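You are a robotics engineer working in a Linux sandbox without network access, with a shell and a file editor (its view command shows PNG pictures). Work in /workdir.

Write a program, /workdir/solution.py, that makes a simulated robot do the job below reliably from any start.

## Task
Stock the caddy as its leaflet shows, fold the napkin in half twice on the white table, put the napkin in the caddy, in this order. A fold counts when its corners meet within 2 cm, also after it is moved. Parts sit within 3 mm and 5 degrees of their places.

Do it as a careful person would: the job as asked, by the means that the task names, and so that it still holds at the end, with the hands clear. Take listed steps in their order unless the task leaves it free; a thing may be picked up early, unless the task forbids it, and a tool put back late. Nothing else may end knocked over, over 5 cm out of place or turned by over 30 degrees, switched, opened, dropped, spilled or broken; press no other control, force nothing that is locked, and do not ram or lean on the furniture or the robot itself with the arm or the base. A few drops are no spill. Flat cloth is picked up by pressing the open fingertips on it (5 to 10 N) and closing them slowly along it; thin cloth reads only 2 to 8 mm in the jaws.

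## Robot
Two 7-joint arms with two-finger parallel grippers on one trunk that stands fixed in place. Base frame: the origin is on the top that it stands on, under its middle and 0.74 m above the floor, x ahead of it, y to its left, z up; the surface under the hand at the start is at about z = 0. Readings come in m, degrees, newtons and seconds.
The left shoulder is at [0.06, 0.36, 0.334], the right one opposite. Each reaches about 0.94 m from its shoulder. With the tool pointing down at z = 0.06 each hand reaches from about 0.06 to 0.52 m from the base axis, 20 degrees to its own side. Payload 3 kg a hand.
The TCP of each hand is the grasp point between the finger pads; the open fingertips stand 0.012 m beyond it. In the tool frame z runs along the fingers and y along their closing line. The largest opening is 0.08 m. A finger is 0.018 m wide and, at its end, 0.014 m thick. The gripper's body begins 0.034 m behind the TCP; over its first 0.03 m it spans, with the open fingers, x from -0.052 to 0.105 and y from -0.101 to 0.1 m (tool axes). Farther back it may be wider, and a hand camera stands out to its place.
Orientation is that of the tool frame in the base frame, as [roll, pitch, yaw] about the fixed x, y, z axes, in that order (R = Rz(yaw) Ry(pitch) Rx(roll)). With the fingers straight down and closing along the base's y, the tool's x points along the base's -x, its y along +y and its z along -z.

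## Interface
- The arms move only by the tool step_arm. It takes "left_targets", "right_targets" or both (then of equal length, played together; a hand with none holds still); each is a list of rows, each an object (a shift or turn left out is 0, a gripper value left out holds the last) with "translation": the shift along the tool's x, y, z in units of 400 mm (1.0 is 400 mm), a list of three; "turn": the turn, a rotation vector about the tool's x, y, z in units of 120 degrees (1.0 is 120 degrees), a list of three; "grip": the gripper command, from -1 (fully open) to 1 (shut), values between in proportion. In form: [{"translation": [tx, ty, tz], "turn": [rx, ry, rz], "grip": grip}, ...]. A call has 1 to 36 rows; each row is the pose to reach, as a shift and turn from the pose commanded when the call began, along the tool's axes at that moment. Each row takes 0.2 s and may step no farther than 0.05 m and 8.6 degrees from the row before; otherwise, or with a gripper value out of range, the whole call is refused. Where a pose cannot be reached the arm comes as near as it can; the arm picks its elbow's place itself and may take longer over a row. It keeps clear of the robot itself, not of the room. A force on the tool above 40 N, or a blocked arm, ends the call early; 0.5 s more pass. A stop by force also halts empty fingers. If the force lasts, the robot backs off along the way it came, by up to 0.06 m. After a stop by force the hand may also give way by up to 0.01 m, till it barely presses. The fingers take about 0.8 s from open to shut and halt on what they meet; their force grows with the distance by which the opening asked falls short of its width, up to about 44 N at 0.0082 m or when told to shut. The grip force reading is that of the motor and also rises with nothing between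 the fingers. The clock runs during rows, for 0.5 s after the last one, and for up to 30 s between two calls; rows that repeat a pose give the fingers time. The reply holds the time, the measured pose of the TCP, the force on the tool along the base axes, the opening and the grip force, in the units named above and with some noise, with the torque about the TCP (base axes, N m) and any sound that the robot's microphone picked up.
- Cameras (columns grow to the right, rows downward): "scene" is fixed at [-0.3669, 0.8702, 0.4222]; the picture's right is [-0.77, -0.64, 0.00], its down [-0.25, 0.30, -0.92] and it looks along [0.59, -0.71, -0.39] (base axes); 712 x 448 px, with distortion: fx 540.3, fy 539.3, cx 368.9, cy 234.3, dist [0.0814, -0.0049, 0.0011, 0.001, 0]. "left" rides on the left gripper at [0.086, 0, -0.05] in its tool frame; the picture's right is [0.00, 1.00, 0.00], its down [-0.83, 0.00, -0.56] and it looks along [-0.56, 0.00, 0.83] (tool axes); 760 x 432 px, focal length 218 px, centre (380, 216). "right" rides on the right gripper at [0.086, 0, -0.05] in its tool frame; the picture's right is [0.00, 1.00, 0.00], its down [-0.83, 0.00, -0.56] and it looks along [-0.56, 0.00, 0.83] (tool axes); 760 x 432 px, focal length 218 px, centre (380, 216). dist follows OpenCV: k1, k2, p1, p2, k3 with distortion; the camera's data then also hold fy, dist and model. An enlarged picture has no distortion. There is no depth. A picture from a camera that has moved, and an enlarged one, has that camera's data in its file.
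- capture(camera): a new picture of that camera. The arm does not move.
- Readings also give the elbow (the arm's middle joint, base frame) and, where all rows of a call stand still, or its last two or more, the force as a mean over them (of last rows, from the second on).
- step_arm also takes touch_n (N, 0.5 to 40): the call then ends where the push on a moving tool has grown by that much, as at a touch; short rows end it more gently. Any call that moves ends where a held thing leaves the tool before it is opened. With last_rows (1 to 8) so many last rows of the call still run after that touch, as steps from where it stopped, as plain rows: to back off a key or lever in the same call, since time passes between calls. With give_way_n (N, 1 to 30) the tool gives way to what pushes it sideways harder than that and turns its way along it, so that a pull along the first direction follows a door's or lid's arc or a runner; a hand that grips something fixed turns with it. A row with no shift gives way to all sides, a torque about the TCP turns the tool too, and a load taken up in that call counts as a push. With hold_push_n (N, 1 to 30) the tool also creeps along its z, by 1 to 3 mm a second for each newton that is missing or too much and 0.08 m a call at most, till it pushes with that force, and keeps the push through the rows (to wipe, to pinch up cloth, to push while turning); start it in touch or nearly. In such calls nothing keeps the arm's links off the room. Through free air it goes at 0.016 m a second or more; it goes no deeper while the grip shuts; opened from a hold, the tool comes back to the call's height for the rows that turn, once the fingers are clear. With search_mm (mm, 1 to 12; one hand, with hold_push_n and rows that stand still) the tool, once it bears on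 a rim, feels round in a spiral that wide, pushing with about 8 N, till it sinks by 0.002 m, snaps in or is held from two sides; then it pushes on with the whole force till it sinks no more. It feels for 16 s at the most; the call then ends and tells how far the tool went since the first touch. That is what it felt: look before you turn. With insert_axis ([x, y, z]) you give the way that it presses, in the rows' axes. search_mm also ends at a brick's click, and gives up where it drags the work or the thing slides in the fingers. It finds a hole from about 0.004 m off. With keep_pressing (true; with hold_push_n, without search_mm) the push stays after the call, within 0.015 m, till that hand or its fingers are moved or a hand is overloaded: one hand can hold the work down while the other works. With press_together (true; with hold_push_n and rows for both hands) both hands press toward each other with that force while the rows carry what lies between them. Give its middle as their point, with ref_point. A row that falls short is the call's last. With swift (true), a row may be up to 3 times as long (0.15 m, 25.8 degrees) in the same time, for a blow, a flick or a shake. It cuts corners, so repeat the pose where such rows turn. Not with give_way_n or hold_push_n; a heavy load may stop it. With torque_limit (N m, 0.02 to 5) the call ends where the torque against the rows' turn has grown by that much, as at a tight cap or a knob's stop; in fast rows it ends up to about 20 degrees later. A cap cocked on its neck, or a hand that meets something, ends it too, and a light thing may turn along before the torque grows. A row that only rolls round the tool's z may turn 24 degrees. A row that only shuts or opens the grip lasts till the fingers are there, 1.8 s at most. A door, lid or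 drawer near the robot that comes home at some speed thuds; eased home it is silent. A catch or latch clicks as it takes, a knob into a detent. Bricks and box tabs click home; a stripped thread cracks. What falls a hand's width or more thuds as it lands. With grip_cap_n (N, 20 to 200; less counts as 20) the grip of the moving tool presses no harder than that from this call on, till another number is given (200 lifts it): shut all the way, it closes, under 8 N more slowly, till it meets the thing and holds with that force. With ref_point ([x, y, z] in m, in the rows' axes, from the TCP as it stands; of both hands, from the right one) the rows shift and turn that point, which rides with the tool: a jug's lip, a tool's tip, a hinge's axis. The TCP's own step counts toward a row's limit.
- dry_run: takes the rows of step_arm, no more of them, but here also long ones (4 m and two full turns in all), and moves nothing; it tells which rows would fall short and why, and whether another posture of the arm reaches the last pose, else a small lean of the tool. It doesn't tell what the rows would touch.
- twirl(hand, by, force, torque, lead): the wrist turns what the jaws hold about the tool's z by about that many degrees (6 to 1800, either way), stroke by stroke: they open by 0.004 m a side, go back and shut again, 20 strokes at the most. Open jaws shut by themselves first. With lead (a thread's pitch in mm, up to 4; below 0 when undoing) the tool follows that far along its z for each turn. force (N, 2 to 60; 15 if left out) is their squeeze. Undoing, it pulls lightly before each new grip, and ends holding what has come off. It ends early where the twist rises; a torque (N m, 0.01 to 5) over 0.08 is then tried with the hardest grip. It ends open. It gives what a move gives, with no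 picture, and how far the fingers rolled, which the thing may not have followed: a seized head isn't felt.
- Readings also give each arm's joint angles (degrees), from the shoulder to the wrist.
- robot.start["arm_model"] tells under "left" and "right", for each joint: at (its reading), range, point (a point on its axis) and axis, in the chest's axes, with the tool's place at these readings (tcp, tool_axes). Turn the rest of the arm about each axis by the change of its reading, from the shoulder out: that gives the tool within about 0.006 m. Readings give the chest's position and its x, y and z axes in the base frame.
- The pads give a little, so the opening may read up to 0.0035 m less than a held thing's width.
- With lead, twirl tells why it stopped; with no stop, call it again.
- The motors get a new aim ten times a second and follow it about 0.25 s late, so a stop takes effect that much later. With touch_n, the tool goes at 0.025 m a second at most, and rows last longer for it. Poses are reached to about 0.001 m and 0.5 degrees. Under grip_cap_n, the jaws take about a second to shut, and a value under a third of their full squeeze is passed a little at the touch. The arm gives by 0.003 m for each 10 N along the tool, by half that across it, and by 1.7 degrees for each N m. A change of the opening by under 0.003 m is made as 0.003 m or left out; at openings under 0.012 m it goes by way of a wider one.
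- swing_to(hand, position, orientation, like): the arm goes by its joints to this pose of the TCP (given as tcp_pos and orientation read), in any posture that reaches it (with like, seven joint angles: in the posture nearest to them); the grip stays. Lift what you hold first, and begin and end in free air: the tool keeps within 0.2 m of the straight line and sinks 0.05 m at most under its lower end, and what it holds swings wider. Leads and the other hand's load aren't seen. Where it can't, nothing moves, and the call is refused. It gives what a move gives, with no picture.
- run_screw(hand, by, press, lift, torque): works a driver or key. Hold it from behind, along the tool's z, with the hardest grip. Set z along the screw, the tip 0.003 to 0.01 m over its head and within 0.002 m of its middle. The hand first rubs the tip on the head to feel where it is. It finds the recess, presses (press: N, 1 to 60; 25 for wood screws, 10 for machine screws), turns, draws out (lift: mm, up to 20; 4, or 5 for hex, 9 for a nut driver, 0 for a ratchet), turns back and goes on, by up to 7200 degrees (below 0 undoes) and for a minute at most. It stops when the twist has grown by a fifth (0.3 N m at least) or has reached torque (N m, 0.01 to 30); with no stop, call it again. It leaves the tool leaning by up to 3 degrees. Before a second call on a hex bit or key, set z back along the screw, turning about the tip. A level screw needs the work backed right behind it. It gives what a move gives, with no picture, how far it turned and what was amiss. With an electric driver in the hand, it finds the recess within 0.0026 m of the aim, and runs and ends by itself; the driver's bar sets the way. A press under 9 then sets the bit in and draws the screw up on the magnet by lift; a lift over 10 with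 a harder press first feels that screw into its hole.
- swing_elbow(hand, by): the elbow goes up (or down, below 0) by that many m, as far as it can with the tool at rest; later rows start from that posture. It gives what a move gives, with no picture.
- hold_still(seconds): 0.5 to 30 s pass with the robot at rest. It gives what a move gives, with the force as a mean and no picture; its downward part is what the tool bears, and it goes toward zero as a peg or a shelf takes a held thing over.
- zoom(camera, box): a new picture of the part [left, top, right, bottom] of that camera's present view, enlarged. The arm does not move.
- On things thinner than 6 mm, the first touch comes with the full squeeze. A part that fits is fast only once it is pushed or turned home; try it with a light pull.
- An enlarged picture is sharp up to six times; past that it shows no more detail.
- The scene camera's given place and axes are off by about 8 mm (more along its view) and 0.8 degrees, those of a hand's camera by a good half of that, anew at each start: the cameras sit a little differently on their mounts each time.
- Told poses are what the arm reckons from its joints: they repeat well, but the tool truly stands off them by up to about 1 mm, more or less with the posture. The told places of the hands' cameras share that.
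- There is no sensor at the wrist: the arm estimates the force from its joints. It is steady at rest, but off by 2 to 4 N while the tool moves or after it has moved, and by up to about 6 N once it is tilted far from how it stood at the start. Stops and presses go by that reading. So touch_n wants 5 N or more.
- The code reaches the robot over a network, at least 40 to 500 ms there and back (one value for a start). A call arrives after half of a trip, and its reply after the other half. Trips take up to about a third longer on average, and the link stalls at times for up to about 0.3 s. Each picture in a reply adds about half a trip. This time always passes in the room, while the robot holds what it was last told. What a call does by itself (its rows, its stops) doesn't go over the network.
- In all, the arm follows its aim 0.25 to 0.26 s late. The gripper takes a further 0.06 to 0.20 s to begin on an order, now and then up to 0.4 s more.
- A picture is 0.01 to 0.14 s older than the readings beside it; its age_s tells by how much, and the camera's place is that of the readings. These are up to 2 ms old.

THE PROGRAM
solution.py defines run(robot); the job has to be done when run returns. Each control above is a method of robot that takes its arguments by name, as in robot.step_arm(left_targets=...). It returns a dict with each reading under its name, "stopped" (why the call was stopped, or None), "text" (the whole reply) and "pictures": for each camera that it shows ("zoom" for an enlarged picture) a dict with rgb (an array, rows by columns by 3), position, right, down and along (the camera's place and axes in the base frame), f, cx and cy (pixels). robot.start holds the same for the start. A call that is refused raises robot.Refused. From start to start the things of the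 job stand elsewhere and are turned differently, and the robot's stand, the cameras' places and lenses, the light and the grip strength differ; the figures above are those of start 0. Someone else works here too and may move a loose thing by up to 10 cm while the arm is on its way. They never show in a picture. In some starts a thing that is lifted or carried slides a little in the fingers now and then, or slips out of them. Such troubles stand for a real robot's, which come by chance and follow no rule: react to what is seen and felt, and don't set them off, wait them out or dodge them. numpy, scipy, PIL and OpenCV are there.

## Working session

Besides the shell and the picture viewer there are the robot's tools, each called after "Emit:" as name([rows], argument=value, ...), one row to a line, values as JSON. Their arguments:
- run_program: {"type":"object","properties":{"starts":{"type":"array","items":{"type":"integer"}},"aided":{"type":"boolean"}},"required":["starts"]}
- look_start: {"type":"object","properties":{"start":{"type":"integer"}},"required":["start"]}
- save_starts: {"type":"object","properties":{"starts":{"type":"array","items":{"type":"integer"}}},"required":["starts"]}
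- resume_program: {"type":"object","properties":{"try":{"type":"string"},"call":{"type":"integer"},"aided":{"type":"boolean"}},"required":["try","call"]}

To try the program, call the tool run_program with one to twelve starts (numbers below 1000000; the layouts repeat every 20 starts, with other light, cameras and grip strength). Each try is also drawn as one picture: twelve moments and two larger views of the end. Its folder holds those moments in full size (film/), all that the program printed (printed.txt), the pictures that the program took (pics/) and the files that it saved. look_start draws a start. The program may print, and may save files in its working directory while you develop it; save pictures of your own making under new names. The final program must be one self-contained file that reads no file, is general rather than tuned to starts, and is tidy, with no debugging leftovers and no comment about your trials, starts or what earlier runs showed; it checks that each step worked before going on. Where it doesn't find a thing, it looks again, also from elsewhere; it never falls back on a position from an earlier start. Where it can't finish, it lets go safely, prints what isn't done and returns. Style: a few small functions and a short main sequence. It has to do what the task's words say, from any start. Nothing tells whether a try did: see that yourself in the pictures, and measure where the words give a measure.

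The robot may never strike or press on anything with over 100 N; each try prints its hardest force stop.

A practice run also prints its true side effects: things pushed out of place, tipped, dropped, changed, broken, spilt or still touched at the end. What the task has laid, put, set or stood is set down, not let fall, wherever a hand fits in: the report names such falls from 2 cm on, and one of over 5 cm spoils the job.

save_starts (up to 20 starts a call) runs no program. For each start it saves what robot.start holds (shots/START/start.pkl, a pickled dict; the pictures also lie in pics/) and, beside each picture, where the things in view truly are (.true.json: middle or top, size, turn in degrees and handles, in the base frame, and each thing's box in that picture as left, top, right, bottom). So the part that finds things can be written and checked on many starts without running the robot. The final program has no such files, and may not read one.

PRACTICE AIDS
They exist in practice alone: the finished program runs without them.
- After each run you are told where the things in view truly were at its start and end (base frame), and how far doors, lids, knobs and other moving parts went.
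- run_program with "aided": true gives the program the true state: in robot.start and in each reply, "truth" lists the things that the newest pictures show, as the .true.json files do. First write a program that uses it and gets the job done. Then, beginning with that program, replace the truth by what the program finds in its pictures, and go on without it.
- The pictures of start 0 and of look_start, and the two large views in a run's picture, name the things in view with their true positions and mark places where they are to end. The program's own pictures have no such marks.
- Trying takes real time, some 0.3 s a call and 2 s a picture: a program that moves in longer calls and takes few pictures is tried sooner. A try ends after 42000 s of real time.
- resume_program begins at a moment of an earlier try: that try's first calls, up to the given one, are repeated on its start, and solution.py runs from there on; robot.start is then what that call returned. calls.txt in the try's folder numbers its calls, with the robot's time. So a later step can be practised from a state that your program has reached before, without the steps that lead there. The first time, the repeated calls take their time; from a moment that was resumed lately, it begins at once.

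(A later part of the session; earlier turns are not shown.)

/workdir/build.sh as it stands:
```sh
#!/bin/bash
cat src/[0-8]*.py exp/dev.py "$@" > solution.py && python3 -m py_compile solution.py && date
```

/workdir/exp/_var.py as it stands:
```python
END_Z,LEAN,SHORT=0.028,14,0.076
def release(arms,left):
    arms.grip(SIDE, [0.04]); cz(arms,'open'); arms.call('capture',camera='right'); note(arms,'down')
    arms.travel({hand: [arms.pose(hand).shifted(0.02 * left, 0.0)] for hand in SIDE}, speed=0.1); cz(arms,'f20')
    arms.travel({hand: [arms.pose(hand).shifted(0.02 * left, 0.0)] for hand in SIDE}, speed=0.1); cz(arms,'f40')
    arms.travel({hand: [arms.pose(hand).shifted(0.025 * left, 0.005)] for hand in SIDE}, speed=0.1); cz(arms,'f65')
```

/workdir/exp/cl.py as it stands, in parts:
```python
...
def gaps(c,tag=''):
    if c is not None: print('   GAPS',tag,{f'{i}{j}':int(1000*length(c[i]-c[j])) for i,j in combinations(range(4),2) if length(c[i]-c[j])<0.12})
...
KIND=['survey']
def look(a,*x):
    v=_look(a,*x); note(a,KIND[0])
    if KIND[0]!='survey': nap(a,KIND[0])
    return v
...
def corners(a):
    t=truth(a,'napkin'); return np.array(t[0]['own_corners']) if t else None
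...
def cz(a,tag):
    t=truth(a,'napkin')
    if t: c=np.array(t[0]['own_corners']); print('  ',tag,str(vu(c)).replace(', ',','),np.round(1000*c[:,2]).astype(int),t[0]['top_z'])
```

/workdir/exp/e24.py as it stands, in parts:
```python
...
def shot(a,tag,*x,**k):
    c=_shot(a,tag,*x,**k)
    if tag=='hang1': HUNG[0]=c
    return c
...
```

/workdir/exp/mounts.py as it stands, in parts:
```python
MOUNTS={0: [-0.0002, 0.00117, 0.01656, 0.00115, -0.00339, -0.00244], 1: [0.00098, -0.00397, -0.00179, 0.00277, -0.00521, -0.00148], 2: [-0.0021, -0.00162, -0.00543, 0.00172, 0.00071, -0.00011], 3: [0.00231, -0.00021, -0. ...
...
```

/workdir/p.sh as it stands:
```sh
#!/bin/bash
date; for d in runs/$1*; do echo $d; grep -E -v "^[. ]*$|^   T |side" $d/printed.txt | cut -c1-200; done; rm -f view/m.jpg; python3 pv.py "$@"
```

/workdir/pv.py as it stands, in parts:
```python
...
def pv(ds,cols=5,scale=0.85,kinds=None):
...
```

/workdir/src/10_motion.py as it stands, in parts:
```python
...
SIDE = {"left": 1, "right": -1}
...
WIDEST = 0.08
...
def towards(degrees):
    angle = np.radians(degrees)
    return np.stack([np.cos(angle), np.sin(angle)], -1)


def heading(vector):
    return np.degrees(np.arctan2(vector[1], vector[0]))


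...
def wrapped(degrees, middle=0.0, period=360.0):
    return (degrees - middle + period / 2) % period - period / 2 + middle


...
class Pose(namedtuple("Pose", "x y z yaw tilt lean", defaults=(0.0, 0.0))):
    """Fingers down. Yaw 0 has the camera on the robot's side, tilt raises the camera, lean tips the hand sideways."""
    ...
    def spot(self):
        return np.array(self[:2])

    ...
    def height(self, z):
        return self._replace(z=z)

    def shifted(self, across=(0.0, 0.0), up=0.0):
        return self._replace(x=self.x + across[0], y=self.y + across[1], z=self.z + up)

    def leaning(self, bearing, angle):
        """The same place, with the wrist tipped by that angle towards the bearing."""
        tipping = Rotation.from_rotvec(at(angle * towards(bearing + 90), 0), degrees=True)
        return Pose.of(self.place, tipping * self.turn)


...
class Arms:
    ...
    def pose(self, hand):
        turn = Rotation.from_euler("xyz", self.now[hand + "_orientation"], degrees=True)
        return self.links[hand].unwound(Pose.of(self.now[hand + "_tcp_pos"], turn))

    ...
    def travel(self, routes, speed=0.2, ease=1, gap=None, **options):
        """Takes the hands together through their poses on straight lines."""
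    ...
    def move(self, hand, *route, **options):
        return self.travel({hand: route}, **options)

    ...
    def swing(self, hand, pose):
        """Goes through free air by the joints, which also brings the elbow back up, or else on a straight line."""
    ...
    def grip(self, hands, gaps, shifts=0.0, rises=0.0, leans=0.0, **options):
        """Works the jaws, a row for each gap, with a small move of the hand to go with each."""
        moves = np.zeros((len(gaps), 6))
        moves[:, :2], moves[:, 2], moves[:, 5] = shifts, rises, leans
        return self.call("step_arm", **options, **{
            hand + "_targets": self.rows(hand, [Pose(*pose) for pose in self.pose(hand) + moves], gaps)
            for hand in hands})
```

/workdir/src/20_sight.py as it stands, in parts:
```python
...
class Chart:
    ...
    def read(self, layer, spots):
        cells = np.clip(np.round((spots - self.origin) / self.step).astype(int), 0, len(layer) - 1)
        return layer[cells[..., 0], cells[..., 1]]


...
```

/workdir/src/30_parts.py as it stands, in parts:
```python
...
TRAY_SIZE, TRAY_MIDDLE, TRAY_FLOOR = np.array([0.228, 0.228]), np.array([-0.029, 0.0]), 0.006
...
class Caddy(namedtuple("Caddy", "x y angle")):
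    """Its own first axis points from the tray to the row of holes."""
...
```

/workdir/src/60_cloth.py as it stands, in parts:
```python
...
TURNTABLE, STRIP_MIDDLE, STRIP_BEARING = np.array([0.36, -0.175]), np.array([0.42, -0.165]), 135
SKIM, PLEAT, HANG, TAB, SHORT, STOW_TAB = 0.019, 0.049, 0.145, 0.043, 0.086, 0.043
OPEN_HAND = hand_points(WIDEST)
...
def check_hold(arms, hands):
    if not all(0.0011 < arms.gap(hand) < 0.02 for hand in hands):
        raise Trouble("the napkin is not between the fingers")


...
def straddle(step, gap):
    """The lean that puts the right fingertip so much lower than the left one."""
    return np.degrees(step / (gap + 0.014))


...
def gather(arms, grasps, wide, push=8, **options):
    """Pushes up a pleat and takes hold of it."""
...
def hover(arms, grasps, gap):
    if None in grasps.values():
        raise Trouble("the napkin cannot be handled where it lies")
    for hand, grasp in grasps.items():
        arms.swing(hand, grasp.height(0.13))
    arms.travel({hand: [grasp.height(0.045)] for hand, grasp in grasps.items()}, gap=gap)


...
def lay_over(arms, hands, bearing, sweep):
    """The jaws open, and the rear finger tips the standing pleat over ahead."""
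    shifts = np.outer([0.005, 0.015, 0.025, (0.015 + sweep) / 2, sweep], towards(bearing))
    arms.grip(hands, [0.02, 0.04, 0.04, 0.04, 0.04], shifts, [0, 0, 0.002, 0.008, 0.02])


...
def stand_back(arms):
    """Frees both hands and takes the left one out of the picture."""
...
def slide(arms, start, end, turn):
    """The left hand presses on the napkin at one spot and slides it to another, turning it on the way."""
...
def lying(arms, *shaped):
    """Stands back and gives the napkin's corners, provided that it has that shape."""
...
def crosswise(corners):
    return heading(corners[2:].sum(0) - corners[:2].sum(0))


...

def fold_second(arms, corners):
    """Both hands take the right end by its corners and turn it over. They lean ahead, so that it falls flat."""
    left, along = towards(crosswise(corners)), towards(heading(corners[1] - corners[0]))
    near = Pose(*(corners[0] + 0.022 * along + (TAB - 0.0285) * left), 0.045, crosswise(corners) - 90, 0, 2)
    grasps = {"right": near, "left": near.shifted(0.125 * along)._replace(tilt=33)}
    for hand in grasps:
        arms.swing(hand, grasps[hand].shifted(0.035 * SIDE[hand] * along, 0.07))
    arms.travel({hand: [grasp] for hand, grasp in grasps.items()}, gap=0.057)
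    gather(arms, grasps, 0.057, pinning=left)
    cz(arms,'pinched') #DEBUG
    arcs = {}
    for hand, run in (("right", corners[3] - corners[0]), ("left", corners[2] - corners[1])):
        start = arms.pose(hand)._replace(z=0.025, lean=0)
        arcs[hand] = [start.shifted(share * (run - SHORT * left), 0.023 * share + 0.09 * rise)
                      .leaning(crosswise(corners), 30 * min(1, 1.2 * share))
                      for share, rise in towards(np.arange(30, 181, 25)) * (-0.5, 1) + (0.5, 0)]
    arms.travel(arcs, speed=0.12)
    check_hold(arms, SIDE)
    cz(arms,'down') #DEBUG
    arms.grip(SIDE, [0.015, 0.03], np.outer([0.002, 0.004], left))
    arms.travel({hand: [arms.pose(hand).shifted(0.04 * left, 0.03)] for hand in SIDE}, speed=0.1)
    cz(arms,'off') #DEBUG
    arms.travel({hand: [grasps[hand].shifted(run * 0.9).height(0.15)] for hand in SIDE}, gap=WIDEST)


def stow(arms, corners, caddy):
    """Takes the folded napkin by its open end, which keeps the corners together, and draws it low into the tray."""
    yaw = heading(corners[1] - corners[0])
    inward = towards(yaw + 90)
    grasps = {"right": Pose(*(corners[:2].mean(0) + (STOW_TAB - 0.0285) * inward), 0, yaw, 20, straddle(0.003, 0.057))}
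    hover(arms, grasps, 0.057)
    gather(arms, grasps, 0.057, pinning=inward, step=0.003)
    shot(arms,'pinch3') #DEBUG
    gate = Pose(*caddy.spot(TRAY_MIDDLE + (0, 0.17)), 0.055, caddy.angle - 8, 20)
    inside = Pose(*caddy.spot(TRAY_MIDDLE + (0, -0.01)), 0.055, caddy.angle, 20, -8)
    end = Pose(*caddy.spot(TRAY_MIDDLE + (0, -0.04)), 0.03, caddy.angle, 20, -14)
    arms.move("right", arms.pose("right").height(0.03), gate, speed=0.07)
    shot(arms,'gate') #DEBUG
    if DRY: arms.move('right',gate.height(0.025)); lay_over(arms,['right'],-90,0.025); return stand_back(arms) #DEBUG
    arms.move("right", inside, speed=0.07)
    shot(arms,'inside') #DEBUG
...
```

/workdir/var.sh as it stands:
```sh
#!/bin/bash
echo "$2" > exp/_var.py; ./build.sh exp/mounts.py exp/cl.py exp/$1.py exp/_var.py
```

View /workdir/view/m.jpg

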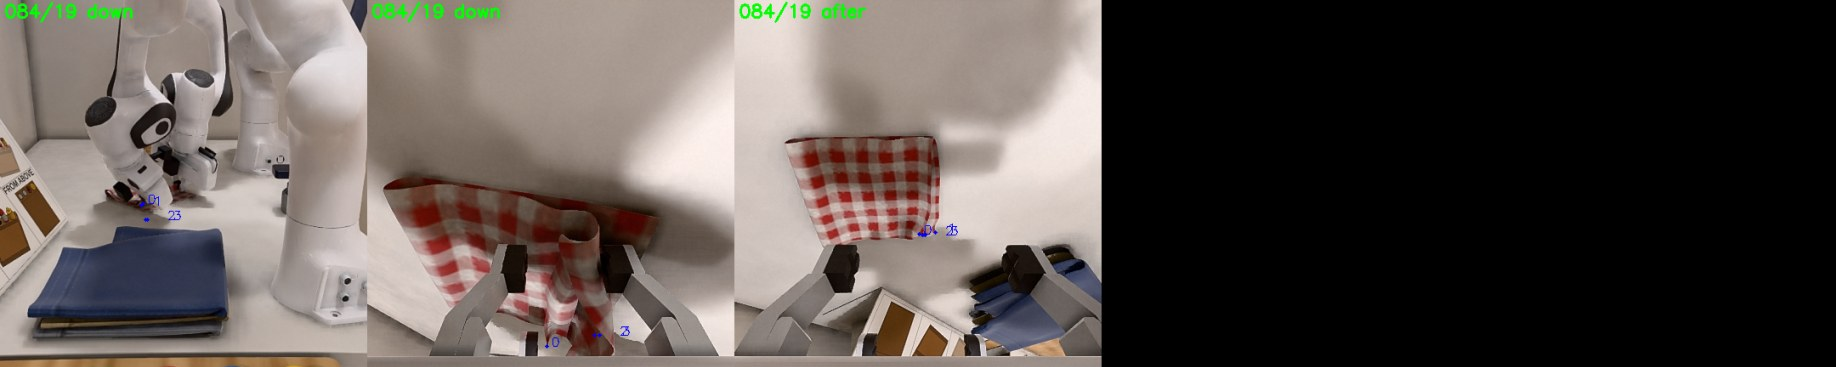

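```bash
cd /workdir; ./var.sh y2 "END_Z,LEAN,SHORT=0.028,14,0.088
def release(arms,left):
    arms.grip(SIDE, [0.04]); cz(arms,'open'); arms.call('capture',camera='right'); note(arms,'down')
    arms.travel({hand: [arms.pose(hand).shifted(0.06 * left, 0.008)] for hand in SIDE}, speed=0.1)
"
```

```text
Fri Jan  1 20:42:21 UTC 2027
```

Emit:
resume_program(try="079_start19", call=250, aided=true)

```text
start 19: the program ran to its end; ended at 461 s after 15 calls; force stops 0; side effects: none; picture: runs/085_start19/film.png
truly, at the start (base frame, m): white salt shaker middle [0.402, -0.447, 0.04], turned 90.0 degrees; black pepper shaker middle [0.402, -0.52, 0.04], turned 90.0 degrees; hot sauce bottle middle [0.402, -0.593, 0.064], turned -90.0 degrees; honey pot middle [0.328, -0.56, 0.031], turned 90.0 degrees; honey pot lid middle [0.328, -0.48, 0.021], turned 90.0 degrees; steel shaker cap middle [0.254, -0.447, 0.014], turned 90.0 degrees; steel shaker cap middle [0.254, -0.52, 0.014], turned 90.0 degrees; black sauce cap middle [0.254, -0.593, 0.015], turned 90.0 degrees; napkin middle [0.411, -0.239, 0.024], its own corners [[0.364, -0.354, 0.004], [0.411, -0.261, 0.001], [0.502, -0.132, 0.001], [0.342, -0.228, 0.006]], 22% lying open; white table top [0.365, -0.085, 0.0], turned -90.0 degrees; caddy top [0.328, -0.52, 0.006], turned -90.0 degrees; wooden table caddy middle [0.357, -0.52, 0.011], turned -90.0 degrees; leaflet middle [0.654, 0.254, 0.133], turned -98.0 degrees
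truly, at the end (base frame, m): white salt shaker middle [0.478, -0.433, 0.04], turned 92.0 degrees; black pepper shaker middle [0.478, -0.49, 0.04], turned 89.0 degrees; hot sauce bottle middle [0.478, -0.549, 0.064], turned -90.0 degrees; steel shaker cap middle [0.478, -0.433, 0.072], turned 93.0 degrees; steel shaker cap middle [0.478, -0.49, 0.072], turned 87.0 degrees; napkin middle [0.358, -0.097, 0.002], its own corners [[0.359, 0.005, 0.005], [0.35, 0.014, 0.012], [0.347, 0.012, 0.003], [0.352, 0.01, 0.002]], 27% lying open; white table top [0.365, -0.085, 0.0], turned -90.0 degrees; caddy top [0.328, -0.52, 0.006], turned -90.0 degrees; folded beige shorts middle [0.346, 0.325, 0.024], turned -89.0 degrees; blue shorts middle [0.334, 0.352, 0.04], its own corners (two of the hem, then the upper outer ends) [[0.391, 0.168, 0.034], [0.407, 0.186, 0.042], [0.487, 0.3, 0.033], [0.487, 0.289, 0.042]], the middle of its top edge [0.495, 0.48, 0.048], 33% lying open; folded grey shorts middle [0.338, 0.322, 0.008], turned -91.0 degrees; leaflet middle [0.654, 0.254, 0.133], turned -98.0 degrees
```

Emit:
resume_program(try="079_start19", call=250, aided=true)

```text
start 19: the program ran to its end; ended at 461 s after 15 calls; force stops 0; side effects: none; picture: runs/086_start19/film.png
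truly, at the start (base frame, m): white salt shaker middle [0.402, -0.447, 0.04], turned 90.0 degrees; black pepper shaker middle [0.402, -0.52, 0.04], turned 90.0 degrees; hot sauce bottle middle [0.402, -0.593, 0.064], turned -90.0 degrees; honey pot middle [0.328, -0.56, 0.031], turned 90.0 degrees; honey pot lid middle [0.328, -0.48, 0.021], turned 90.0 degrees; steel shaker cap middle [0.254, -0.447, 0.014], turned 90.0 degrees; steel shaker cap middle [0.254, -0.52, 0.014], turned 90.0 degrees; black sauce cap middle [0.254, -0.593, 0.015], turned 90.0 degrees; napkin middle [0.411, -0.239, 0.024], its own corners [[0.364, -0.354, 0.004], [0.411, -0.261, 0.001], [0.502, -0.132, 0.001], [0.342, -0.228, 0.006]], 22% lying open; white table top [0.365, -0.085, 0.0], turned -90.0 degrees; caddy top [0.328, -0.52, 0.006], turned -90.0 degrees; wooden table caddy middle [0.357, -0.52, 0.011], turned -90.0 degrees; leaflet middle [0.654, 0.254, 0.133], turned -98.0 degrees
truly, at the end (base frame, m): white salt shaker middle [0.478, -0.433, 0.04], turned 92.0 degrees; black pepper shaker middle [0.478, -0.49, 0.04], turned 89.0 degrees; hot sauce bottle middle [0.478, -0.549, 0.064], turned -90.0 degrees; steel shaker cap middle [0.478, -0.433, 0.072], turned 93.0 degrees; steel shaker cap middle [0.478, -0.49, 0.072], turned 87.0 degrees; napkin middle [0.359, -0.097, 0.002], its own corners [[0.358, 0.005, 0.005], [0.349, 0.014, 0.013], [0.346, 0.012, 0.002], [0.351, 0.011, 0.002]], 27% lying open; white table top [0.365, -0.085, 0.0], turned -90.0 degrees; caddy top [0.328, -0.52, 0.006], turned -90.0 degrees; folded beige shorts middle [0.346, 0.325, 0.024], turned -89.0 degrees; blue shorts middle [0.334, 0.352, 0.04], its own corners (two of the hem, then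 the upper outer ends) [[0.391, 0.168, 0.034], [0.407, 0.186, 0.042], [0.487, 0.3, 0.033], [0.487, 0.289, 0.042]], the middle of its top edge [0.495, 0.48, 0.048], 33% lying open; folded grey shorts middle [0.338, 0.322, 0.008], turned -91.0 degrees; leaflet middle [0.654, 0.254, 0.133], turned -98.0 degrees
```

Emit:
resume_program(try="079_start19", call=250, aided=true)

```text
start 19: the program ran to its end; ended at 461 s after 15 calls; force stops 0; side effects: none; picture: runs/087_start19/film.png
truly, at the start (base frame, m): white salt shaker middle [0.402, -0.447, 0.04], turned 90.0 degrees; black pepper shaker middle [0.402, -0.52, 0.04], turned 90.0 degrees; hot sauce bottle middle [0.402, -0.593, 0.064], turned -90.0 degrees; honey pot middle [0.328, -0.56, 0.031], turned 90.0 degrees; honey pot lid middle [0.328, -0.48, 0.021], turned 90.0 degrees; steel shaker cap middle [0.254, -0.447, 0.014], turned 90.0 degrees; steel shaker cap middle [0.254, -0.52, 0.014], turned 90.0 degrees; black sauce cap middle [0.254, -0.593, 0.015], turned 90.0 degrees; napkin middle [0.411, -0.239, 0.024], its own corners [[0.364, -0.354, 0.004], [0.411, -0.261, 0.001], [0.502, -0.132, 0.001], [0.342, -0.228, 0.006]], 22% lying open; white table top [0.365, -0.085, 0.0], turned -90.0 degrees; caddy top [0.328, -0.52, 0.006], turned -90.0 degrees; wooden table caddy middle [0.357, -0.52, 0.011], turned -90.0 degrees; leaflet middle [0.654, 0.254, 0.133], turned -98.0 degrees
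truly, at the end (base frame, m): white salt shaker middle [0.478, -0.433, 0.04], turned 92.0 degrees; black pepper shaker middle [0.478, -0.49, 0.04], turned 89.0 degrees; hot sauce bottle middle [0.478, -0.549, 0.064], turned -90.0 degrees; steel shaker cap middle [0.478, -0.433, 0.072], turned 93.0 degrees; steel shaker cap middle [0.478, -0.49, 0.072], turned 87.0 degrees; napkin middle [0.358, -0.098, 0.002], its own corners [[0.36, 0.004, 0.006], [0.35, 0.013, 0.013], [0.347, 0.012, 0.003], [0.353, 0.01, 0.002]], 27% lying open; white table top [0.365, -0.085, 0.0], turned -90.0 degrees; caddy top [0.328, -0.52, 0.006], turned -90.0 degrees; folded beige shorts middle [0.346, 0.325, 0.024], turned -89.0 degrees; blue shorts middle [0.334, 0.352, 0.04], its own corners (two of the hem, then the upper outer ends) [[0.391, 0.168, 0.034], [0.407, 0.186, 0.042], [0.487, 0.3, 0.033], [0.487, 0.289, 0.042]], the middle of its top edge [0.495, 0.48, 0.048], 33% lying open; folded grey shorts middle [0.338, 0.322, 0.008], turned -91.0 degrees; leaflet middle [0.654, 0.254, 0.133], turned -98.0 degrees
```

```bash
cd /workdir && for n in 085 086 087; do grep -E "pinch|down|open |off|GAPS" runs/${n}*/printed.txt | grep -v "^   T"; done; cat pv.py; python3 pv.py "08[567]" down after
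```

```text
   pinch ('right', [-37, -179], 45, 0, 0.0043, 24) ('left', [82, -172], 45, 33, 0.0032, 23) 451
   pinched [[99,-171],[102,-174],[76,126],[77,121]] [0 5 1 1] 0.021
   down [[78,70],[81,68],[70,133],[72,130]] [10 15  2  1] 0.034
   open [[82,46],[83,46],[70,133],[72,129]] [6 7 2 1] 0.022
   off [[74,121],[73,133],[69,134],[72,129]] [ 5 13  3  2] 0.018
   GAPS  {'01': 15, '02': 14, '03': 9, '12': 10, '13': 11, '23': 5}
   pinch ('right', [-37, -179], 45, 0, 0.0043, 24) ('left', [82, -172], 45, 33, 0.0032, 23) 451
   pinched [[99,-171],[102,-174],[76,126],[77,121]] [0 5 1 1] 0.021
   down [[78,69],[81,68],[68,134],[72,130]] [10 15  1  1] 0.034
   open [[81,48],[83,46],[68,134],[72,130]] [6 6 2 1] 0.022
   off [[73,121],[71,133],[68,134],[72,130]] [ 5 14  3  2] 0.018
   GAPS  {'01': 15, '02': 14, '03': 9, '12': 11, '13': 12, '23': 5}
   pinch ('right', [-37, -179], 45, 0, 0.004, 24) ('left', [83, -173], 45, 33, 0.0032, 24) 451
   pinched [[99,-172],[102,-173],[76,126],[77,121]] [0 3 1 1] 0.022
   down [[76,70],[80,69],[70,133],[73,128]] [11 14  2  1] 0.034
   open [[80,50],[82,50],[70,133],[73,128]] [5 5 2 1] 0.023
   off [[74,119],[72,131],[69,134],[73,128]] [ 7 15  3  2] 0.018
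   GAPS  {'01': 14, '02': 15, '03': 10, '12': 12, '13': 13, '23': 6}
from sq import *
import sys
def pv(ds,cols=5,scale=0.85,kinds=None):
    ims=[]
    for d in ds:
        s=int(d.split('start')[1])
        for k,p,f,tr in metas(d):
            if k=='survey' or (kinds and k not in kinds): continue
            pic=loadpic(f); v=View(pic,np.array(MOUNTS.get(s,[0]*6),float)); im=np.ascontiguousarray(pic['rgb'])
            for t in [t for t in tr or [] if t['name']=='napkin']:
                for i,q in enumerate(t['own_corners']):
                    u=tuple(int(x) for x in v.pixels(np.array(q))); cv2.circle(im,u,2,(0,0,255),-1); cv2.putText(im,str(i),(u[0]+5+9*i,u[1]),0,0.5,(0,0,255),1)
            h,w=im.shape[:2]; im=np.ascontiguousarray(im[:432,max(0,w//2-216):w//2+216]); cv2.putText(im,f'{d[5:8]}/{s} {k}',(5,20),0,0.7,(0,255,0),2); ims.append(im)
    sheet(ims,cols,scale=scale)
if __name__=='__main__': pv(sorted(glob.glob(f'runs/{sys.argv[1]}*')),kinds=sys.argv[2:] or None)
```

```bash
cd /workdir; python3 - <<'E'
from pv import *
pv(sorted(glob.glob('runs/08[56]*')),cols=3,scale=1.2,kinds=['down','after'])
E
```

```text
(no output)
```

View /workdir/view/m.jpg

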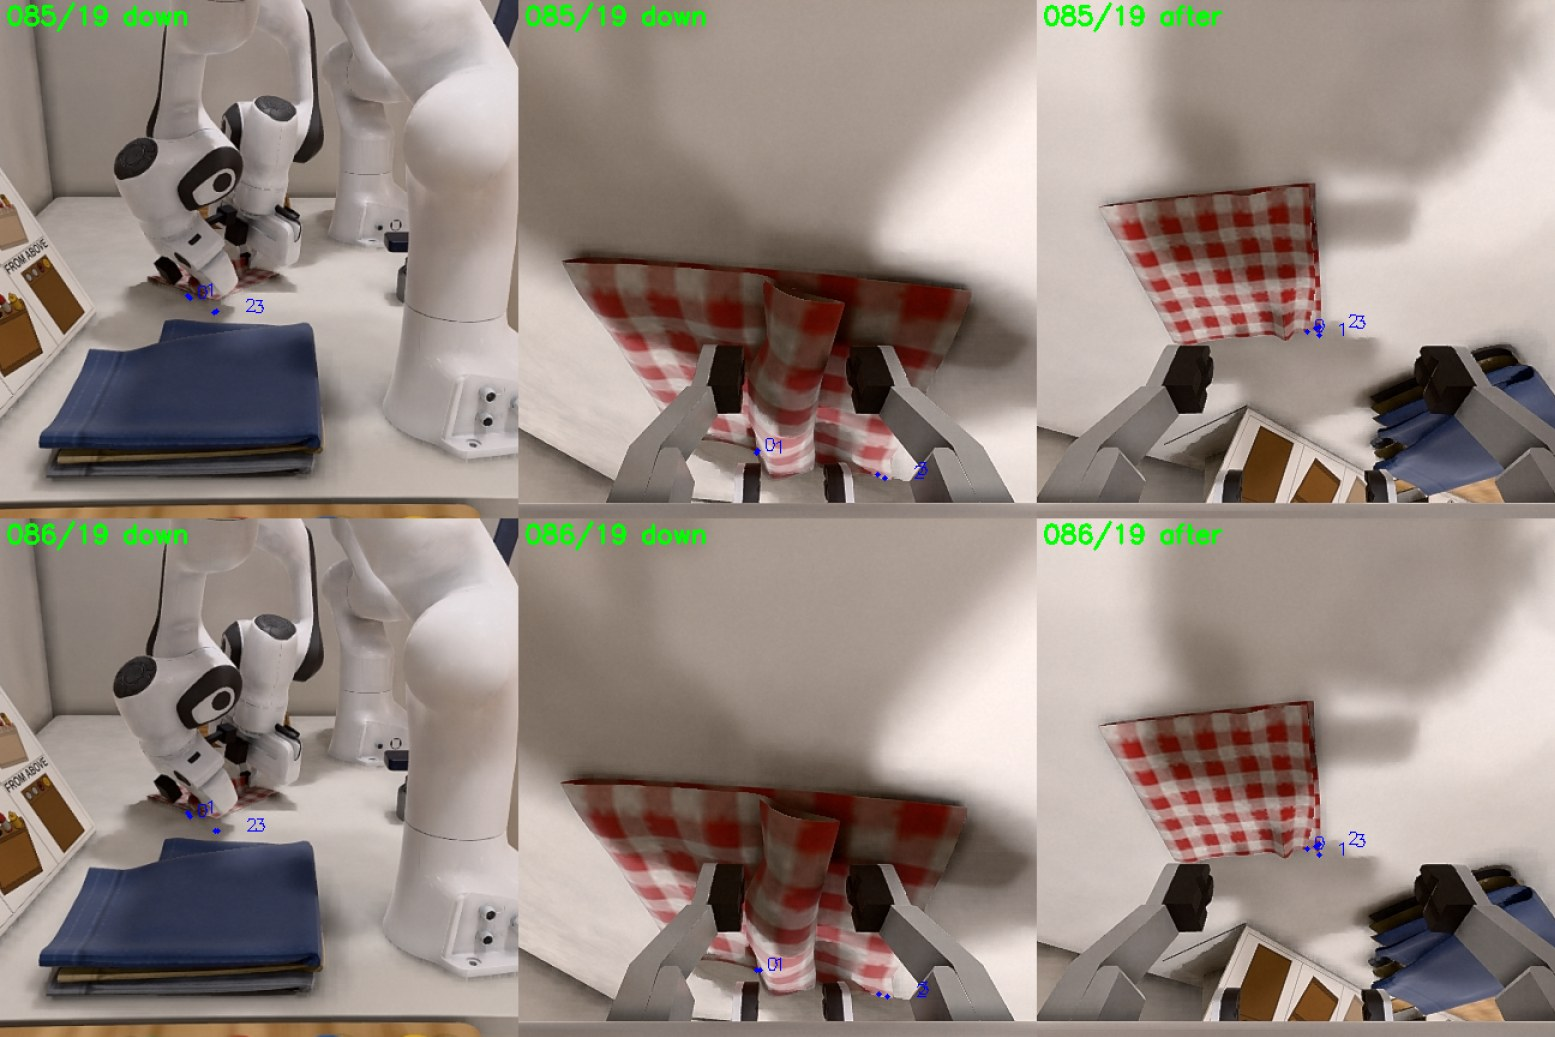

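```bash
cd /workdir && python3 - <<'E'
import re
s=open('src/60_cloth.py').read()
a=s.index('def fold_second'); 
new='''def fold_second(arms, corners):
    """Both hands take the right end by its corners, turn it over, set it down low and sweep its curl flat."""
    left, along = towards(crosswise(corners)), towards(heading(corners[1] - corners[0]))
    near = Pose(*(corners[0] + 0.022 * along + (TAB - 0.0285) * left), 0.045, crosswise(corners) - 90, 0, 2)
    grasps = {"right": near, "left": near.shifted(0.125 * along)._replace(tilt=33)}
    for hand in grasps:
        arms.swing(hand, grasps[hand].shifted(0.035 * SIDE[hand] * along, 0.07))
    arms.travel({hand: [grasp] for hand, grasp in grasps.items()}, gap=0.057)
    gather(arms, grasps, 0.057, pinning=left)
    cz(arms,'pinched') #DEBUG
    arcs = {}
    for hand, run in (("right", corners[3] - corners[0]), ("left", corners[2] - corners[1])):
        start = arms.pose(hand)._replace(z=0.025, lean=0)
        arcs[hand] = [start.shifted(share * (run - SHORT * left), 0.003 * share + 0.1 * rise)
                      .leaning(crosswise(corners), 14 * min(1, 1.2 * share))
                      for share, rise in towards(np.arange(30, 181, 25)) * (-0.5, 1) + (0.5, 0)]
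    arms.travel(arcs, speed=0.12)
    check_hold(arms, SIDE)
    cz(arms,'down') #DEBUG
    arms.grip(SIDE, [0.04])
    cz(arms,'opened') #DEBUG
    arms.travel({hand: [arms.pose(hand).shifted(0.06 * left, 0.008)] for hand in SIDE}, speed=0.1)
    cz(arms,'off') #DEBUG
    arms.travel({hand: [grasps[hand].shifted(run * 0.9).height(0.15)] for hand in SIDE}, gap=WIDEST)


def stow(arms, corners, caddy):
    """Takes the folded napkin by its second crease and draws it low over the caddy's rim into the tray."""
    yaw = heading(corners[1] - corners[0])
    inward = towards(yaw + 90)
    grasps = {"right": Pose(*(corners[:2].mean(0) + (STOW_TAB - 0.0305) * inward), 0, yaw, 20, straddle(0.002, 0.061))}
    hover(arms, grasps, 0.061)
    gather(arms, grasps, 0.061, pinning=inward, step=0.002)
    gaps(shot(arms,'pinch3')) #DEBUG
    gate = Pose(*caddy.spot(TRAY_MIDDLE + (0, 0.17)), 0.05, caddy.angle - 8, 20)
    inside = Pose(*caddy.spot(TRAY_MIDDLE + (0, -0.02)), 0.05, caddy.angle, 20, -8)
    end = Pose(*caddy.spot(TRAY_MIDDLE + (0, -0.048)), 0.032, caddy.angle, 20, -14)
    arms.move("right", arms.pose("right").height(0.03), gate, speed=0.07)
    gaps(shot(arms,'gate')) #DEBUG
    if DRY: arms.move('right',gate.height(0.025)); lay_over(arms,['right'],-90,0.025); return stand_back(arms) #DEBUG
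    arms.move("right", inside, speed=0.07)
    gaps(shot(arms,'inside')) #DEBUG
    arms.move("right", end, speed=0.07)
    gaps(shot(arms,'end')) #DEBUG
    check_hold(arms, ["right"])
    lay_over(arms, ["right"], caddy.angle - 90, 0.025)
    arms.move("right", arms.pose("right").shifted(up=0.05), end.height(0.2))
'''
s=s[:a]+new
s=s.replace("0.043, 0.086, 0.043","0.043, 0.088, 0.046")
open('src/60_cloth.py','w').write(s)
E
cat > exp/y3.py <<'E'
DRY=False
def close(a,q,k):
    KIND[0]=k; look(a,q.mean(0),0.13,0); gaps(corners(a),k); KIND[0]='spread'
def finish(a,q):
    slide(a,q.mean(0),np.array([0.41,-0.15]),wrapped(72-crosswise(q)))
    q=lying(a,(0.13,0.2),(0.13,0.2),0.03,-18); close(a,q,'fold2')
    caddy=Caddy(0.357,-0.52,0); stow(a,q,caddy)
    a.move('right',Pose(0.42,-0.5,0.25,0,30)); KIND[0]='tray'; look(a,caddy.spot(),0.2,0.01); c=corners(a); gaps(c,'3'); print(c)
def main(a):
    global CAP
    CAP=2000; a.mount=np.array(MOUNTS[19]); KIND[0]='spread'
    q=lying(a,(0.14,0.182),(0.29,0.36),0.03)
    fold_second(a,q)
    q=lying(a,(0.13,0.2),(0.13,0.2),0.03); close(a,q,'fold2')
    finish(a,q)
E
./var.sh y3 ""
```

```text
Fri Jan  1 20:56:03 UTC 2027
```

Emit:
resume_program(try="079_start19", call=250, aided=true)

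```text
start 19: the program ran to its end; ended at 529 s after 53 calls; force stops 0; side effects: none; picture: runs/088_start19/film.png
truly, at the start (base frame, m): white salt shaker middle [0.402, -0.447, 0.04], turned 90.0 degrees; black pepper shaker middle [0.402, -0.52, 0.04], turned 90.0 degrees; hot sauce bottle middle [0.402, -0.593, 0.064], turned -90.0 degrees; honey pot middle [0.328, -0.56, 0.031], turned 90.0 degrees; honey pot lid middle [0.328, -0.48, 0.021], turned 90.0 degrees; steel shaker cap middle [0.254, -0.447, 0.014], turned 90.0 degrees; steel shaker cap middle [0.254, -0.52, 0.014], turned 90.0 degrees; black sauce cap middle [0.254, -0.593, 0.015], turned 90.0 degrees; napkin middle [0.411, -0.239, 0.024], its own corners [[0.364, -0.354, 0.004], [0.411, -0.261, 0.001], [0.502, -0.132, 0.001], [0.342, -0.228, 0.006]], 22% lying open; white table top [0.365, -0.085, 0.0], turned -90.0 degrees; caddy top [0.328, -0.52, 0.006], turned -90.0 degrees; wooden table caddy middle [0.357, -0.52, 0.011], turned -90.0 degrees; leaflet middle [0.654, 0.254, 0.133], turned -98.0 degrees
truly, at the end (base frame, m): white salt shaker middle [0.478, -0.433, 0.04], turned 92.0 degrees; black pepper shaker middle [0.478, -0.49, 0.04], turned 89.0 degrees; hot sauce bottle middle [0.478, -0.549, 0.064], turned -90.0 degrees; honey pot middle [0.478, -0.606, 0.031], turned 90.0 degrees; honey pot lid middle [0.478, -0.606, 0.065], turned 90.0 degrees; steel shaker cap middle [0.478, -0.433, 0.072], turned 93.0 degrees; steel shaker cap middle [0.478, -0.49, 0.072], turned 87.0 degrees; black sauce cap middle [0.478, -0.549, 0.115], turned 90.0 degrees; napkin middle [0.324, -0.52, 0.009], its own corners [[0.397, -0.449, 0.011], [0.389, -0.432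, 0.019], [0.389, -0.43, 0.009], [0.39, -0.431, 0.008]], 26% lying open; white table top [0.365, -0.085, 0.0], turned -90.0 degrees; caddy top [0.328, -0.52, 0.006], turned -90.0 degrees; wooden table caddy middle [0.357, -0.52, 0.011], turned -90.0 degrees; blue shorts middle [0.334, 0.352, 0.04], its own corners (two of the hem, then the upper outer ends) [[0.391, 0.168, 0.034], [0.407, 0.186, 0.042], [0.487, 0.3, 0.033], [0.487, 0.289, 0.042]], the middle of its top edge [0.495, 0.48, 0.048], 33% lying open; folded beige shorts middle [0.346, 0.325, 0.024], turned -89.0 degrees; folded grey shorts middle [0.338, 0.322, 0.008], turned -91.0 degrees; leaflet middle [0.654, 0.254, 0.133], turned -98.0 degrees
```

```bash
cd /workdir && ./p.sh 088 fold2 pinch3 gate inside end tray
```

```text
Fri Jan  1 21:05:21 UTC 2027
runs/088_start19
   shape [167, 334, 163, 329] [1, 6, 4, 2] 6 dg 3
   reshut [('left', 0.0058, 5.3)]
   pinch ('right', [-36, -180], 45, 0, 0.004, 24) ('left', [83, -172], 45, 33, 0.0036, 24) 459
   pinched [[98,-171],[102,-173],[76,124],[77,120]] [1 3 1 1] 0.021
   down [[77,70],[81,70],[74,133],[75,129]] [11 14  2  1] 0.035
   opened [[81,47],[83,48],[74,133],[75,129]] [5 6 2 1] 0.023
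   off [[78,116],[77,132],[74,133],[75,129]] [ 4 11  3  2] 0.017
   shape [165, 169, 165, 169] [10, 2, 1, 4] 8 dg 5
   GAPS fold2 {'01': 16, '02': 17, '03': 13, '12': 8, '13': 9, '23': 4}
   slid [6, 42] [13, -31] -66
   shape [165, 169, 162, 165] [9, 2, 3, 1] 7 dg 0
   GAPS fold2 {'01': 16, '02': 18, '03': 12, '12': 10, '13': 10, '23': 6}
   reshut [('right', 0.0112, 24.7)]
   reshut [('right', 0.0112, 23.9)]
   reshut [('right', 0.0112, 23.8)]
   pinch ('right', [-27, -55], -19, 20, 0.0112, 24) 514
   GAPS  {'01': 12, '02': 14, '03': 10, '12': 10, '13': 11, '23': 5}
   GAPS  {'01': 16, '02': 20, '03': 15, '12': 10, '13': 11, '23': 6}
   GAPS  {'01': 20, '02': 20, '03': 19, '12': 10, '13': 11, '23': 1}
   GAPS  {'01': 20, '02': 20, '03': 19, '12': 10, '13': 11, '23': 1}
   GAPS 3 {'01': 20, '02': 20, '03': 19, '12': 10, '13': 11, '23': 1}
[[ 0.397 -0.449  0.011]
 [ 0.389 -0.432  0.019]
 [ 0.389 -0.43   0.009]
 [ 0.39  -0.431  0.008]]
real 510.0134530067444 21:04:45
```

View /workdir/view/m.jpg

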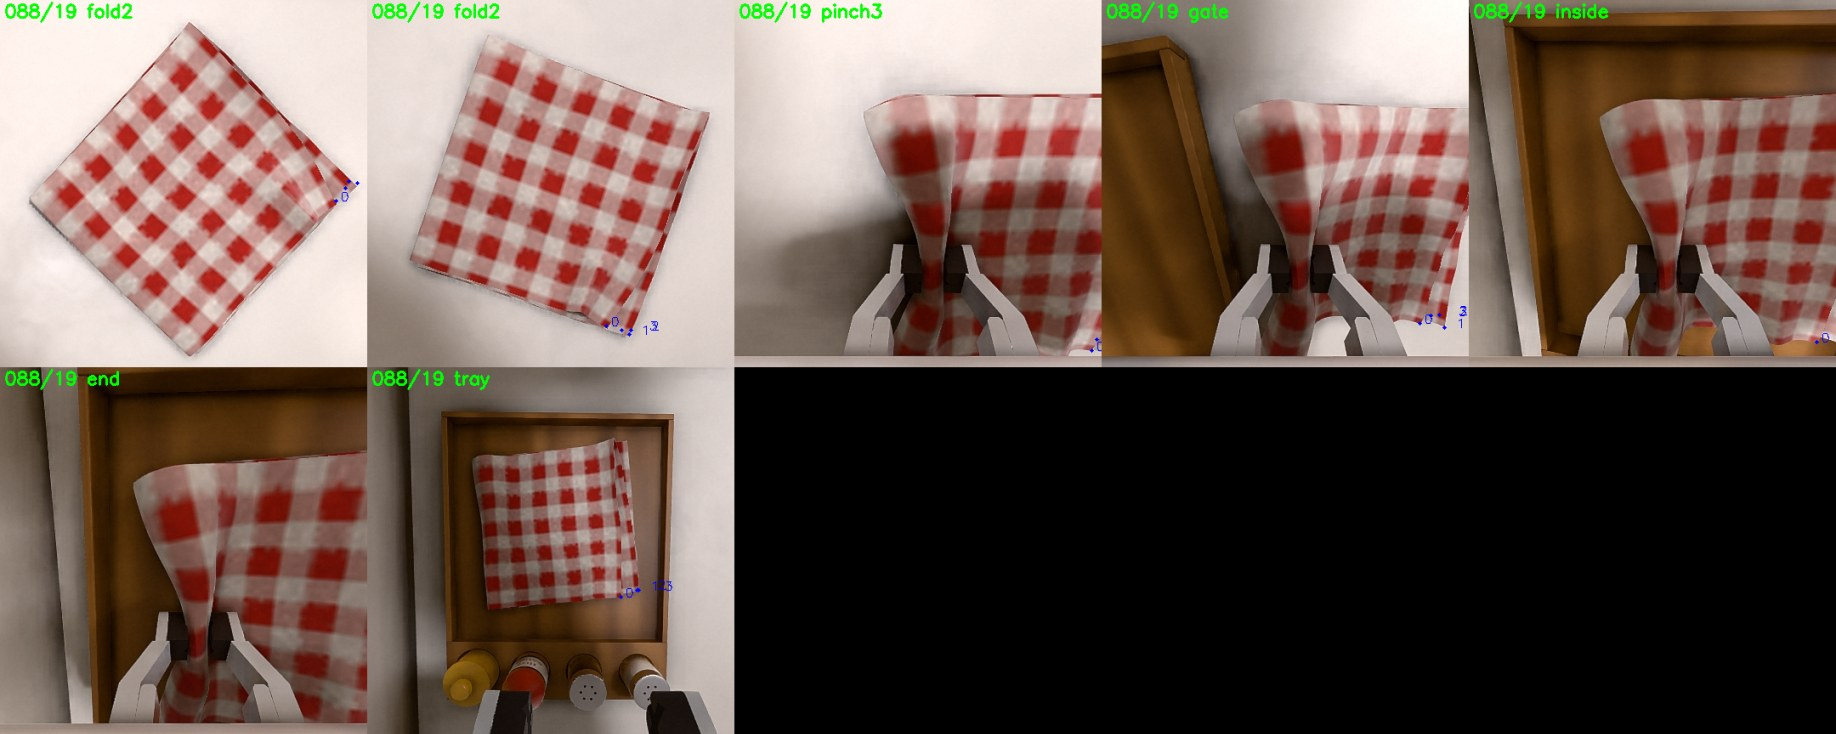

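```bash
cd /workdir; ./var.sh y2 "END_Z,LEAN,SHORT=0.036,22,0.086
def release(arms,left):
    arms.grip(SIDE, [0.04]); cz(arms,'open')
    arms.travel({hand: [arms.pose(hand).shifted(0.06 * left, 0.0)] for hand in SIDE}, speed=0.1)
"
```

```text
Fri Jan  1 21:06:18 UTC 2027
```

Emit:
resume_program(try="079_start19", call=250, aided=true)

```text
start 19: the program ran to its end; ended at 461 s after 14 calls; force stops 0; side effects: none; picture: runs/089_start19/film.png
truly, at the start (base frame, m): white salt shaker middle [0.402, -0.447, 0.04], turned 90.0 degrees; black pepper shaker middle [0.402, -0.52, 0.04], turned 90.0 degrees; hot sauce bottle middle [0.402, -0.593, 0.064], turned -90.0 degrees; honey pot middle [0.328, -0.56, 0.031], turned 90.0 degrees; honey pot lid middle [0.328, -0.48, 0.021], turned 90.0 degrees; steel shaker cap middle [0.254, -0.447, 0.014], turned 90.0 degrees; steel shaker cap middle [0.254, -0.52, 0.014], turned 90.0 degrees; black sauce cap middle [0.254, -0.593, 0.015], turned 90.0 degrees; napkin middle [0.411, -0.239, 0.024], its own corners [[0.364, -0.354, 0.004], [0.411, -0.261, 0.001], [0.502, -0.132, 0.001], [0.342, -0.228, 0.006]], 22% lying open; white table top [0.365, -0.085, 0.0], turned -90.0 degrees; caddy top [0.328, -0.52, 0.006], turned -90.0 degrees; wooden table caddy middle [0.357, -0.52, 0.011], turned -90.0 degrees; leaflet middle [0.654, 0.254, 0.133], turned -98.0 degrees
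truly, at the end (base frame, m): white salt shaker middle [0.478, -0.433, 0.04], turned 92.0 degrees; black pepper shaker middle [0.478, -0.49, 0.04], turned 89.0 degrees; hot sauce bottle middle [0.478, -0.549, 0.064], turned -90.0 degrees; steel shaker cap middle [0.478, -0.433, 0.072], turned 93.0 degrees; steel shaker cap middle [0.478, -0.49, 0.072], turned 87.0 degrees; napkin middle [0.359, -0.1, 0.003], its own corners [[0.369, 0.0, 0.004], [0.358, 0.01, 0.013], [0.357, 0.009, 0.003], [0.361, 0.007, 0.002]], 27% lying open; white table top [0.365, -0.085, 0.0], turned -90.0 degrees; caddy top [0.328, -0.52, 0.006], turned -90.0 degrees; folded beige shorts middle [0.346, 0.325, 0.024], turned -89.0 degrees; blue shorts middle [0.334, 0.352, 0.04], its own corners (two of the hem, then the upper outer ends) [[0.391, 0.168, 0.034], [0.407, 0.186, 0.042], [0.487, 0.3, 0.033], [0.487, 0.289, 0.042]], the middle of its top edge [0.495, 0.48, 0.048], 33% lying open; folded grey shorts middle [0.338, 0.322, 0.008], turned -91.0 degrees; leaflet middle [0.654, 0.254, 0.133], turned -98.0 degrees
```

```bash
cd /workdir && ./var.sh y2 "END_Z,LEAN,SHORT=0.032,18,0.086
def release(arms,left):
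    arms.grip(SIDE, [0.012,0.024,0.03],np.outer([0.004,0.01,0.016],left)); cz(arms,'open')
    arms.travel({hand: [arms.pose(hand).shifted(0.045 * left, 0.0)] for hand in SIDE}, speed=0.1)
"
```

```text
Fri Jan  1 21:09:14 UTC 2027
```

Emit:
resume_program(try="079_start19", call=250, aided=true)

```text
start 19: the program ran to its end; ended at 460 s after 14 calls; force stops 0; side effects: none; picture: runs/090_start19/film.png
truly, at the start (base frame, m): white salt shaker middle [0.402, -0.447, 0.04], turned 90.0 degrees; black pepper shaker middle [0.402, -0.52, 0.04], turned 90.0 degrees; hot sauce bottle middle [0.402, -0.593, 0.064], turned -90.0 degrees; honey pot middle [0.328, -0.56, 0.031], turned 90.0 degrees; honey pot lid middle [0.328, -0.48, 0.021], turned 90.0 degrees; steel shaker cap middle [0.254, -0.447, 0.014], turned 90.0 degrees; steel shaker cap middle [0.254, -0.52, 0.014], turned 90.0 degrees; black sauce cap middle [0.254, -0.593, 0.015], turned 90.0 degrees; napkin middle [0.411, -0.239, 0.024], its own corners [[0.364, -0.354, 0.004], [0.411, -0.261, 0.001], [0.502, -0.132, 0.001], [0.342, -0.228, 0.006]], 22% lying open; white table top [0.365, -0.085, 0.0], turned -90.0 degrees; caddy top [0.328, -0.52, 0.006], turned -90.0 degrees; wooden table caddy middle [0.357, -0.52, 0.011], turned -90.0 degrees; leaflet middle [0.654, 0.254, 0.133], turned -98.0 degrees
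truly, at the end (base frame, m): white salt shaker middle [0.478, -0.433, 0.04], turned 92.0 degrees; black pepper shaker middle [0.478, -0.49, 0.04], turned 89.0 degrees; hot sauce bottle middle [0.478, -0.549, 0.064], turned -90.0 degrees; steel shaker cap middle [0.478, -0.433, 0.072], turned 93.0 degrees; steel shaker cap middle [0.478, -0.49, 0.072], turned 87.0 degrees; napkin middle [0.359, -0.1, 0.003], its own corners [[0.364, 0.001, 0.017], [0.367, 0.006, 0.021], [0.356, 0.009, 0.002], [0.361, 0.007, 0.002]], 27% lying open; white table top [0.365, -0.085, 0.0], turned -90.0 degrees; caddy top [0.328, -0.52, 0.006], turned -90.0 degrees; folded beige shorts middle [0.346, 0.325, 0.024], turned -89.0 degrees; blue shorts middle [0.334, 0.352, 0.04], its own corners (two of the hem, then the upper outer ends) [[0.391, 0.168, 0.034], [0.407, 0.186, 0.042], [0.487, 0.3, 0.033], [0.487, 0.289, 0.042]], the middle of its top edge [0.495, 0.48, 0.048], 33% lying open; folded grey shorts middle [0.338, 0.322, 0.008], turned -91.0 degrees; leaflet middle [0.654, 0.254, 0.133], turned -98.0 degrees
```

```bash
cd /workdir && ./var.sh y2 "END_Z,LEAN,SHORT=0.03,14,0.086
def release(arms,left):
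    arms.grip(SIDE, [0.06]); cz(arms,'open')
    arms.travel({hand: [arms.pose(hand).shifted(up=-0.006)._replace(lean=0),arms.pose(hand).shifted(0.03 * left, -0.002)._replace(lean=0),arms.pose(hand).shifted(0.06 * left, 0.022)._replace(lean=0)] for hand in SIDE}, speed=0.1)
"
```

```text
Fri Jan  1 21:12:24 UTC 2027
```

Emit:
resume_program(try="079_start19", call=250, aided=true)

```text
start 19: the program ran to its end; ended at 462 s after 14 calls; force stops 0; side effects: none; picture: runs/091_start19/film.png
truly, at the start (base frame, m): white salt shaker middle [0.402, -0.447, 0.04], turned 90.0 degrees; black pepper shaker middle [0.402, -0.52, 0.04], turned 90.0 degrees; hot sauce bottle middle [0.402, -0.593, 0.064], turned -90.0 degrees; honey pot middle [0.328, -0.56, 0.031], turned 90.0 degrees; honey pot lid middle [0.328, -0.48, 0.021], turned 90.0 degrees; steel shaker cap middle [0.254, -0.447, 0.014], turned 90.0 degrees; steel shaker cap middle [0.254, -0.52, 0.014], turned 90.0 degrees; black sauce cap middle [0.254, -0.593, 0.015], turned 90.0 degrees; napkin middle [0.411, -0.239, 0.024], its own corners [[0.364, -0.354, 0.004], [0.411, -0.261, 0.001], [0.502, -0.132, 0.001], [0.342, -0.228, 0.006]], 22% lying open; white table top [0.365, -0.085, 0.0], turned -90.0 degrees; caddy top [0.328, -0.52, 0.006], turned -90.0 degrees; wooden table caddy middle [0.357, -0.52, 0.011], turned -90.0 degrees; leaflet middle [0.654, 0.254, 0.133], turned -98.0 degrees
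truly, at the end (base frame, m): white salt shaker middle [0.478, -0.433, 0.04], turned 92.0 degrees; black pepper shaker middle [0.478, -0.49, 0.04], turned 89.0 degrees; hot sauce bottle middle [0.478, -0.549, 0.064], turned -90.0 degrees; steel shaker cap middle [0.478, -0.433, 0.072], turned 93.0 degrees; steel shaker cap middle [0.478, -0.49, 0.072], turned 87.0 degrees; napkin middle [0.358, -0.099, 0.003], its own corners [[0.37, 0.0, 0.004], [0.355, 0.012, 0.012], [0.355, 0.01, 0.002], [0.36, 0.008, 0.002]], 27% lying open; white table top [0.365, -0.085, 0.0], turned -90.0 degrees; caddy top [0.328, -0.52, 0.006], turned -90.0 degrees; folded beige shorts middle [0.346, 0.325, 0.024], turned -89.0 degrees; blue shorts middle [0.334, 0.352, 0.04], its own corners (two of the hem, then the upper outer ends) [[0.391, 0.168, 0.034], [0.407, 0.186, 0.042], [0.487, 0.3, 0.033], [0.487, 0.289, 0.042]], the middle of its top edge [0.495, 0.48, 0.048], 33% lying open; folded grey shorts middle [0.338, 0.322, 0.008], turned -91.0 degrees; leaflet middle [0.654, 0.254, 0.133], turned -98.0 degrees
```

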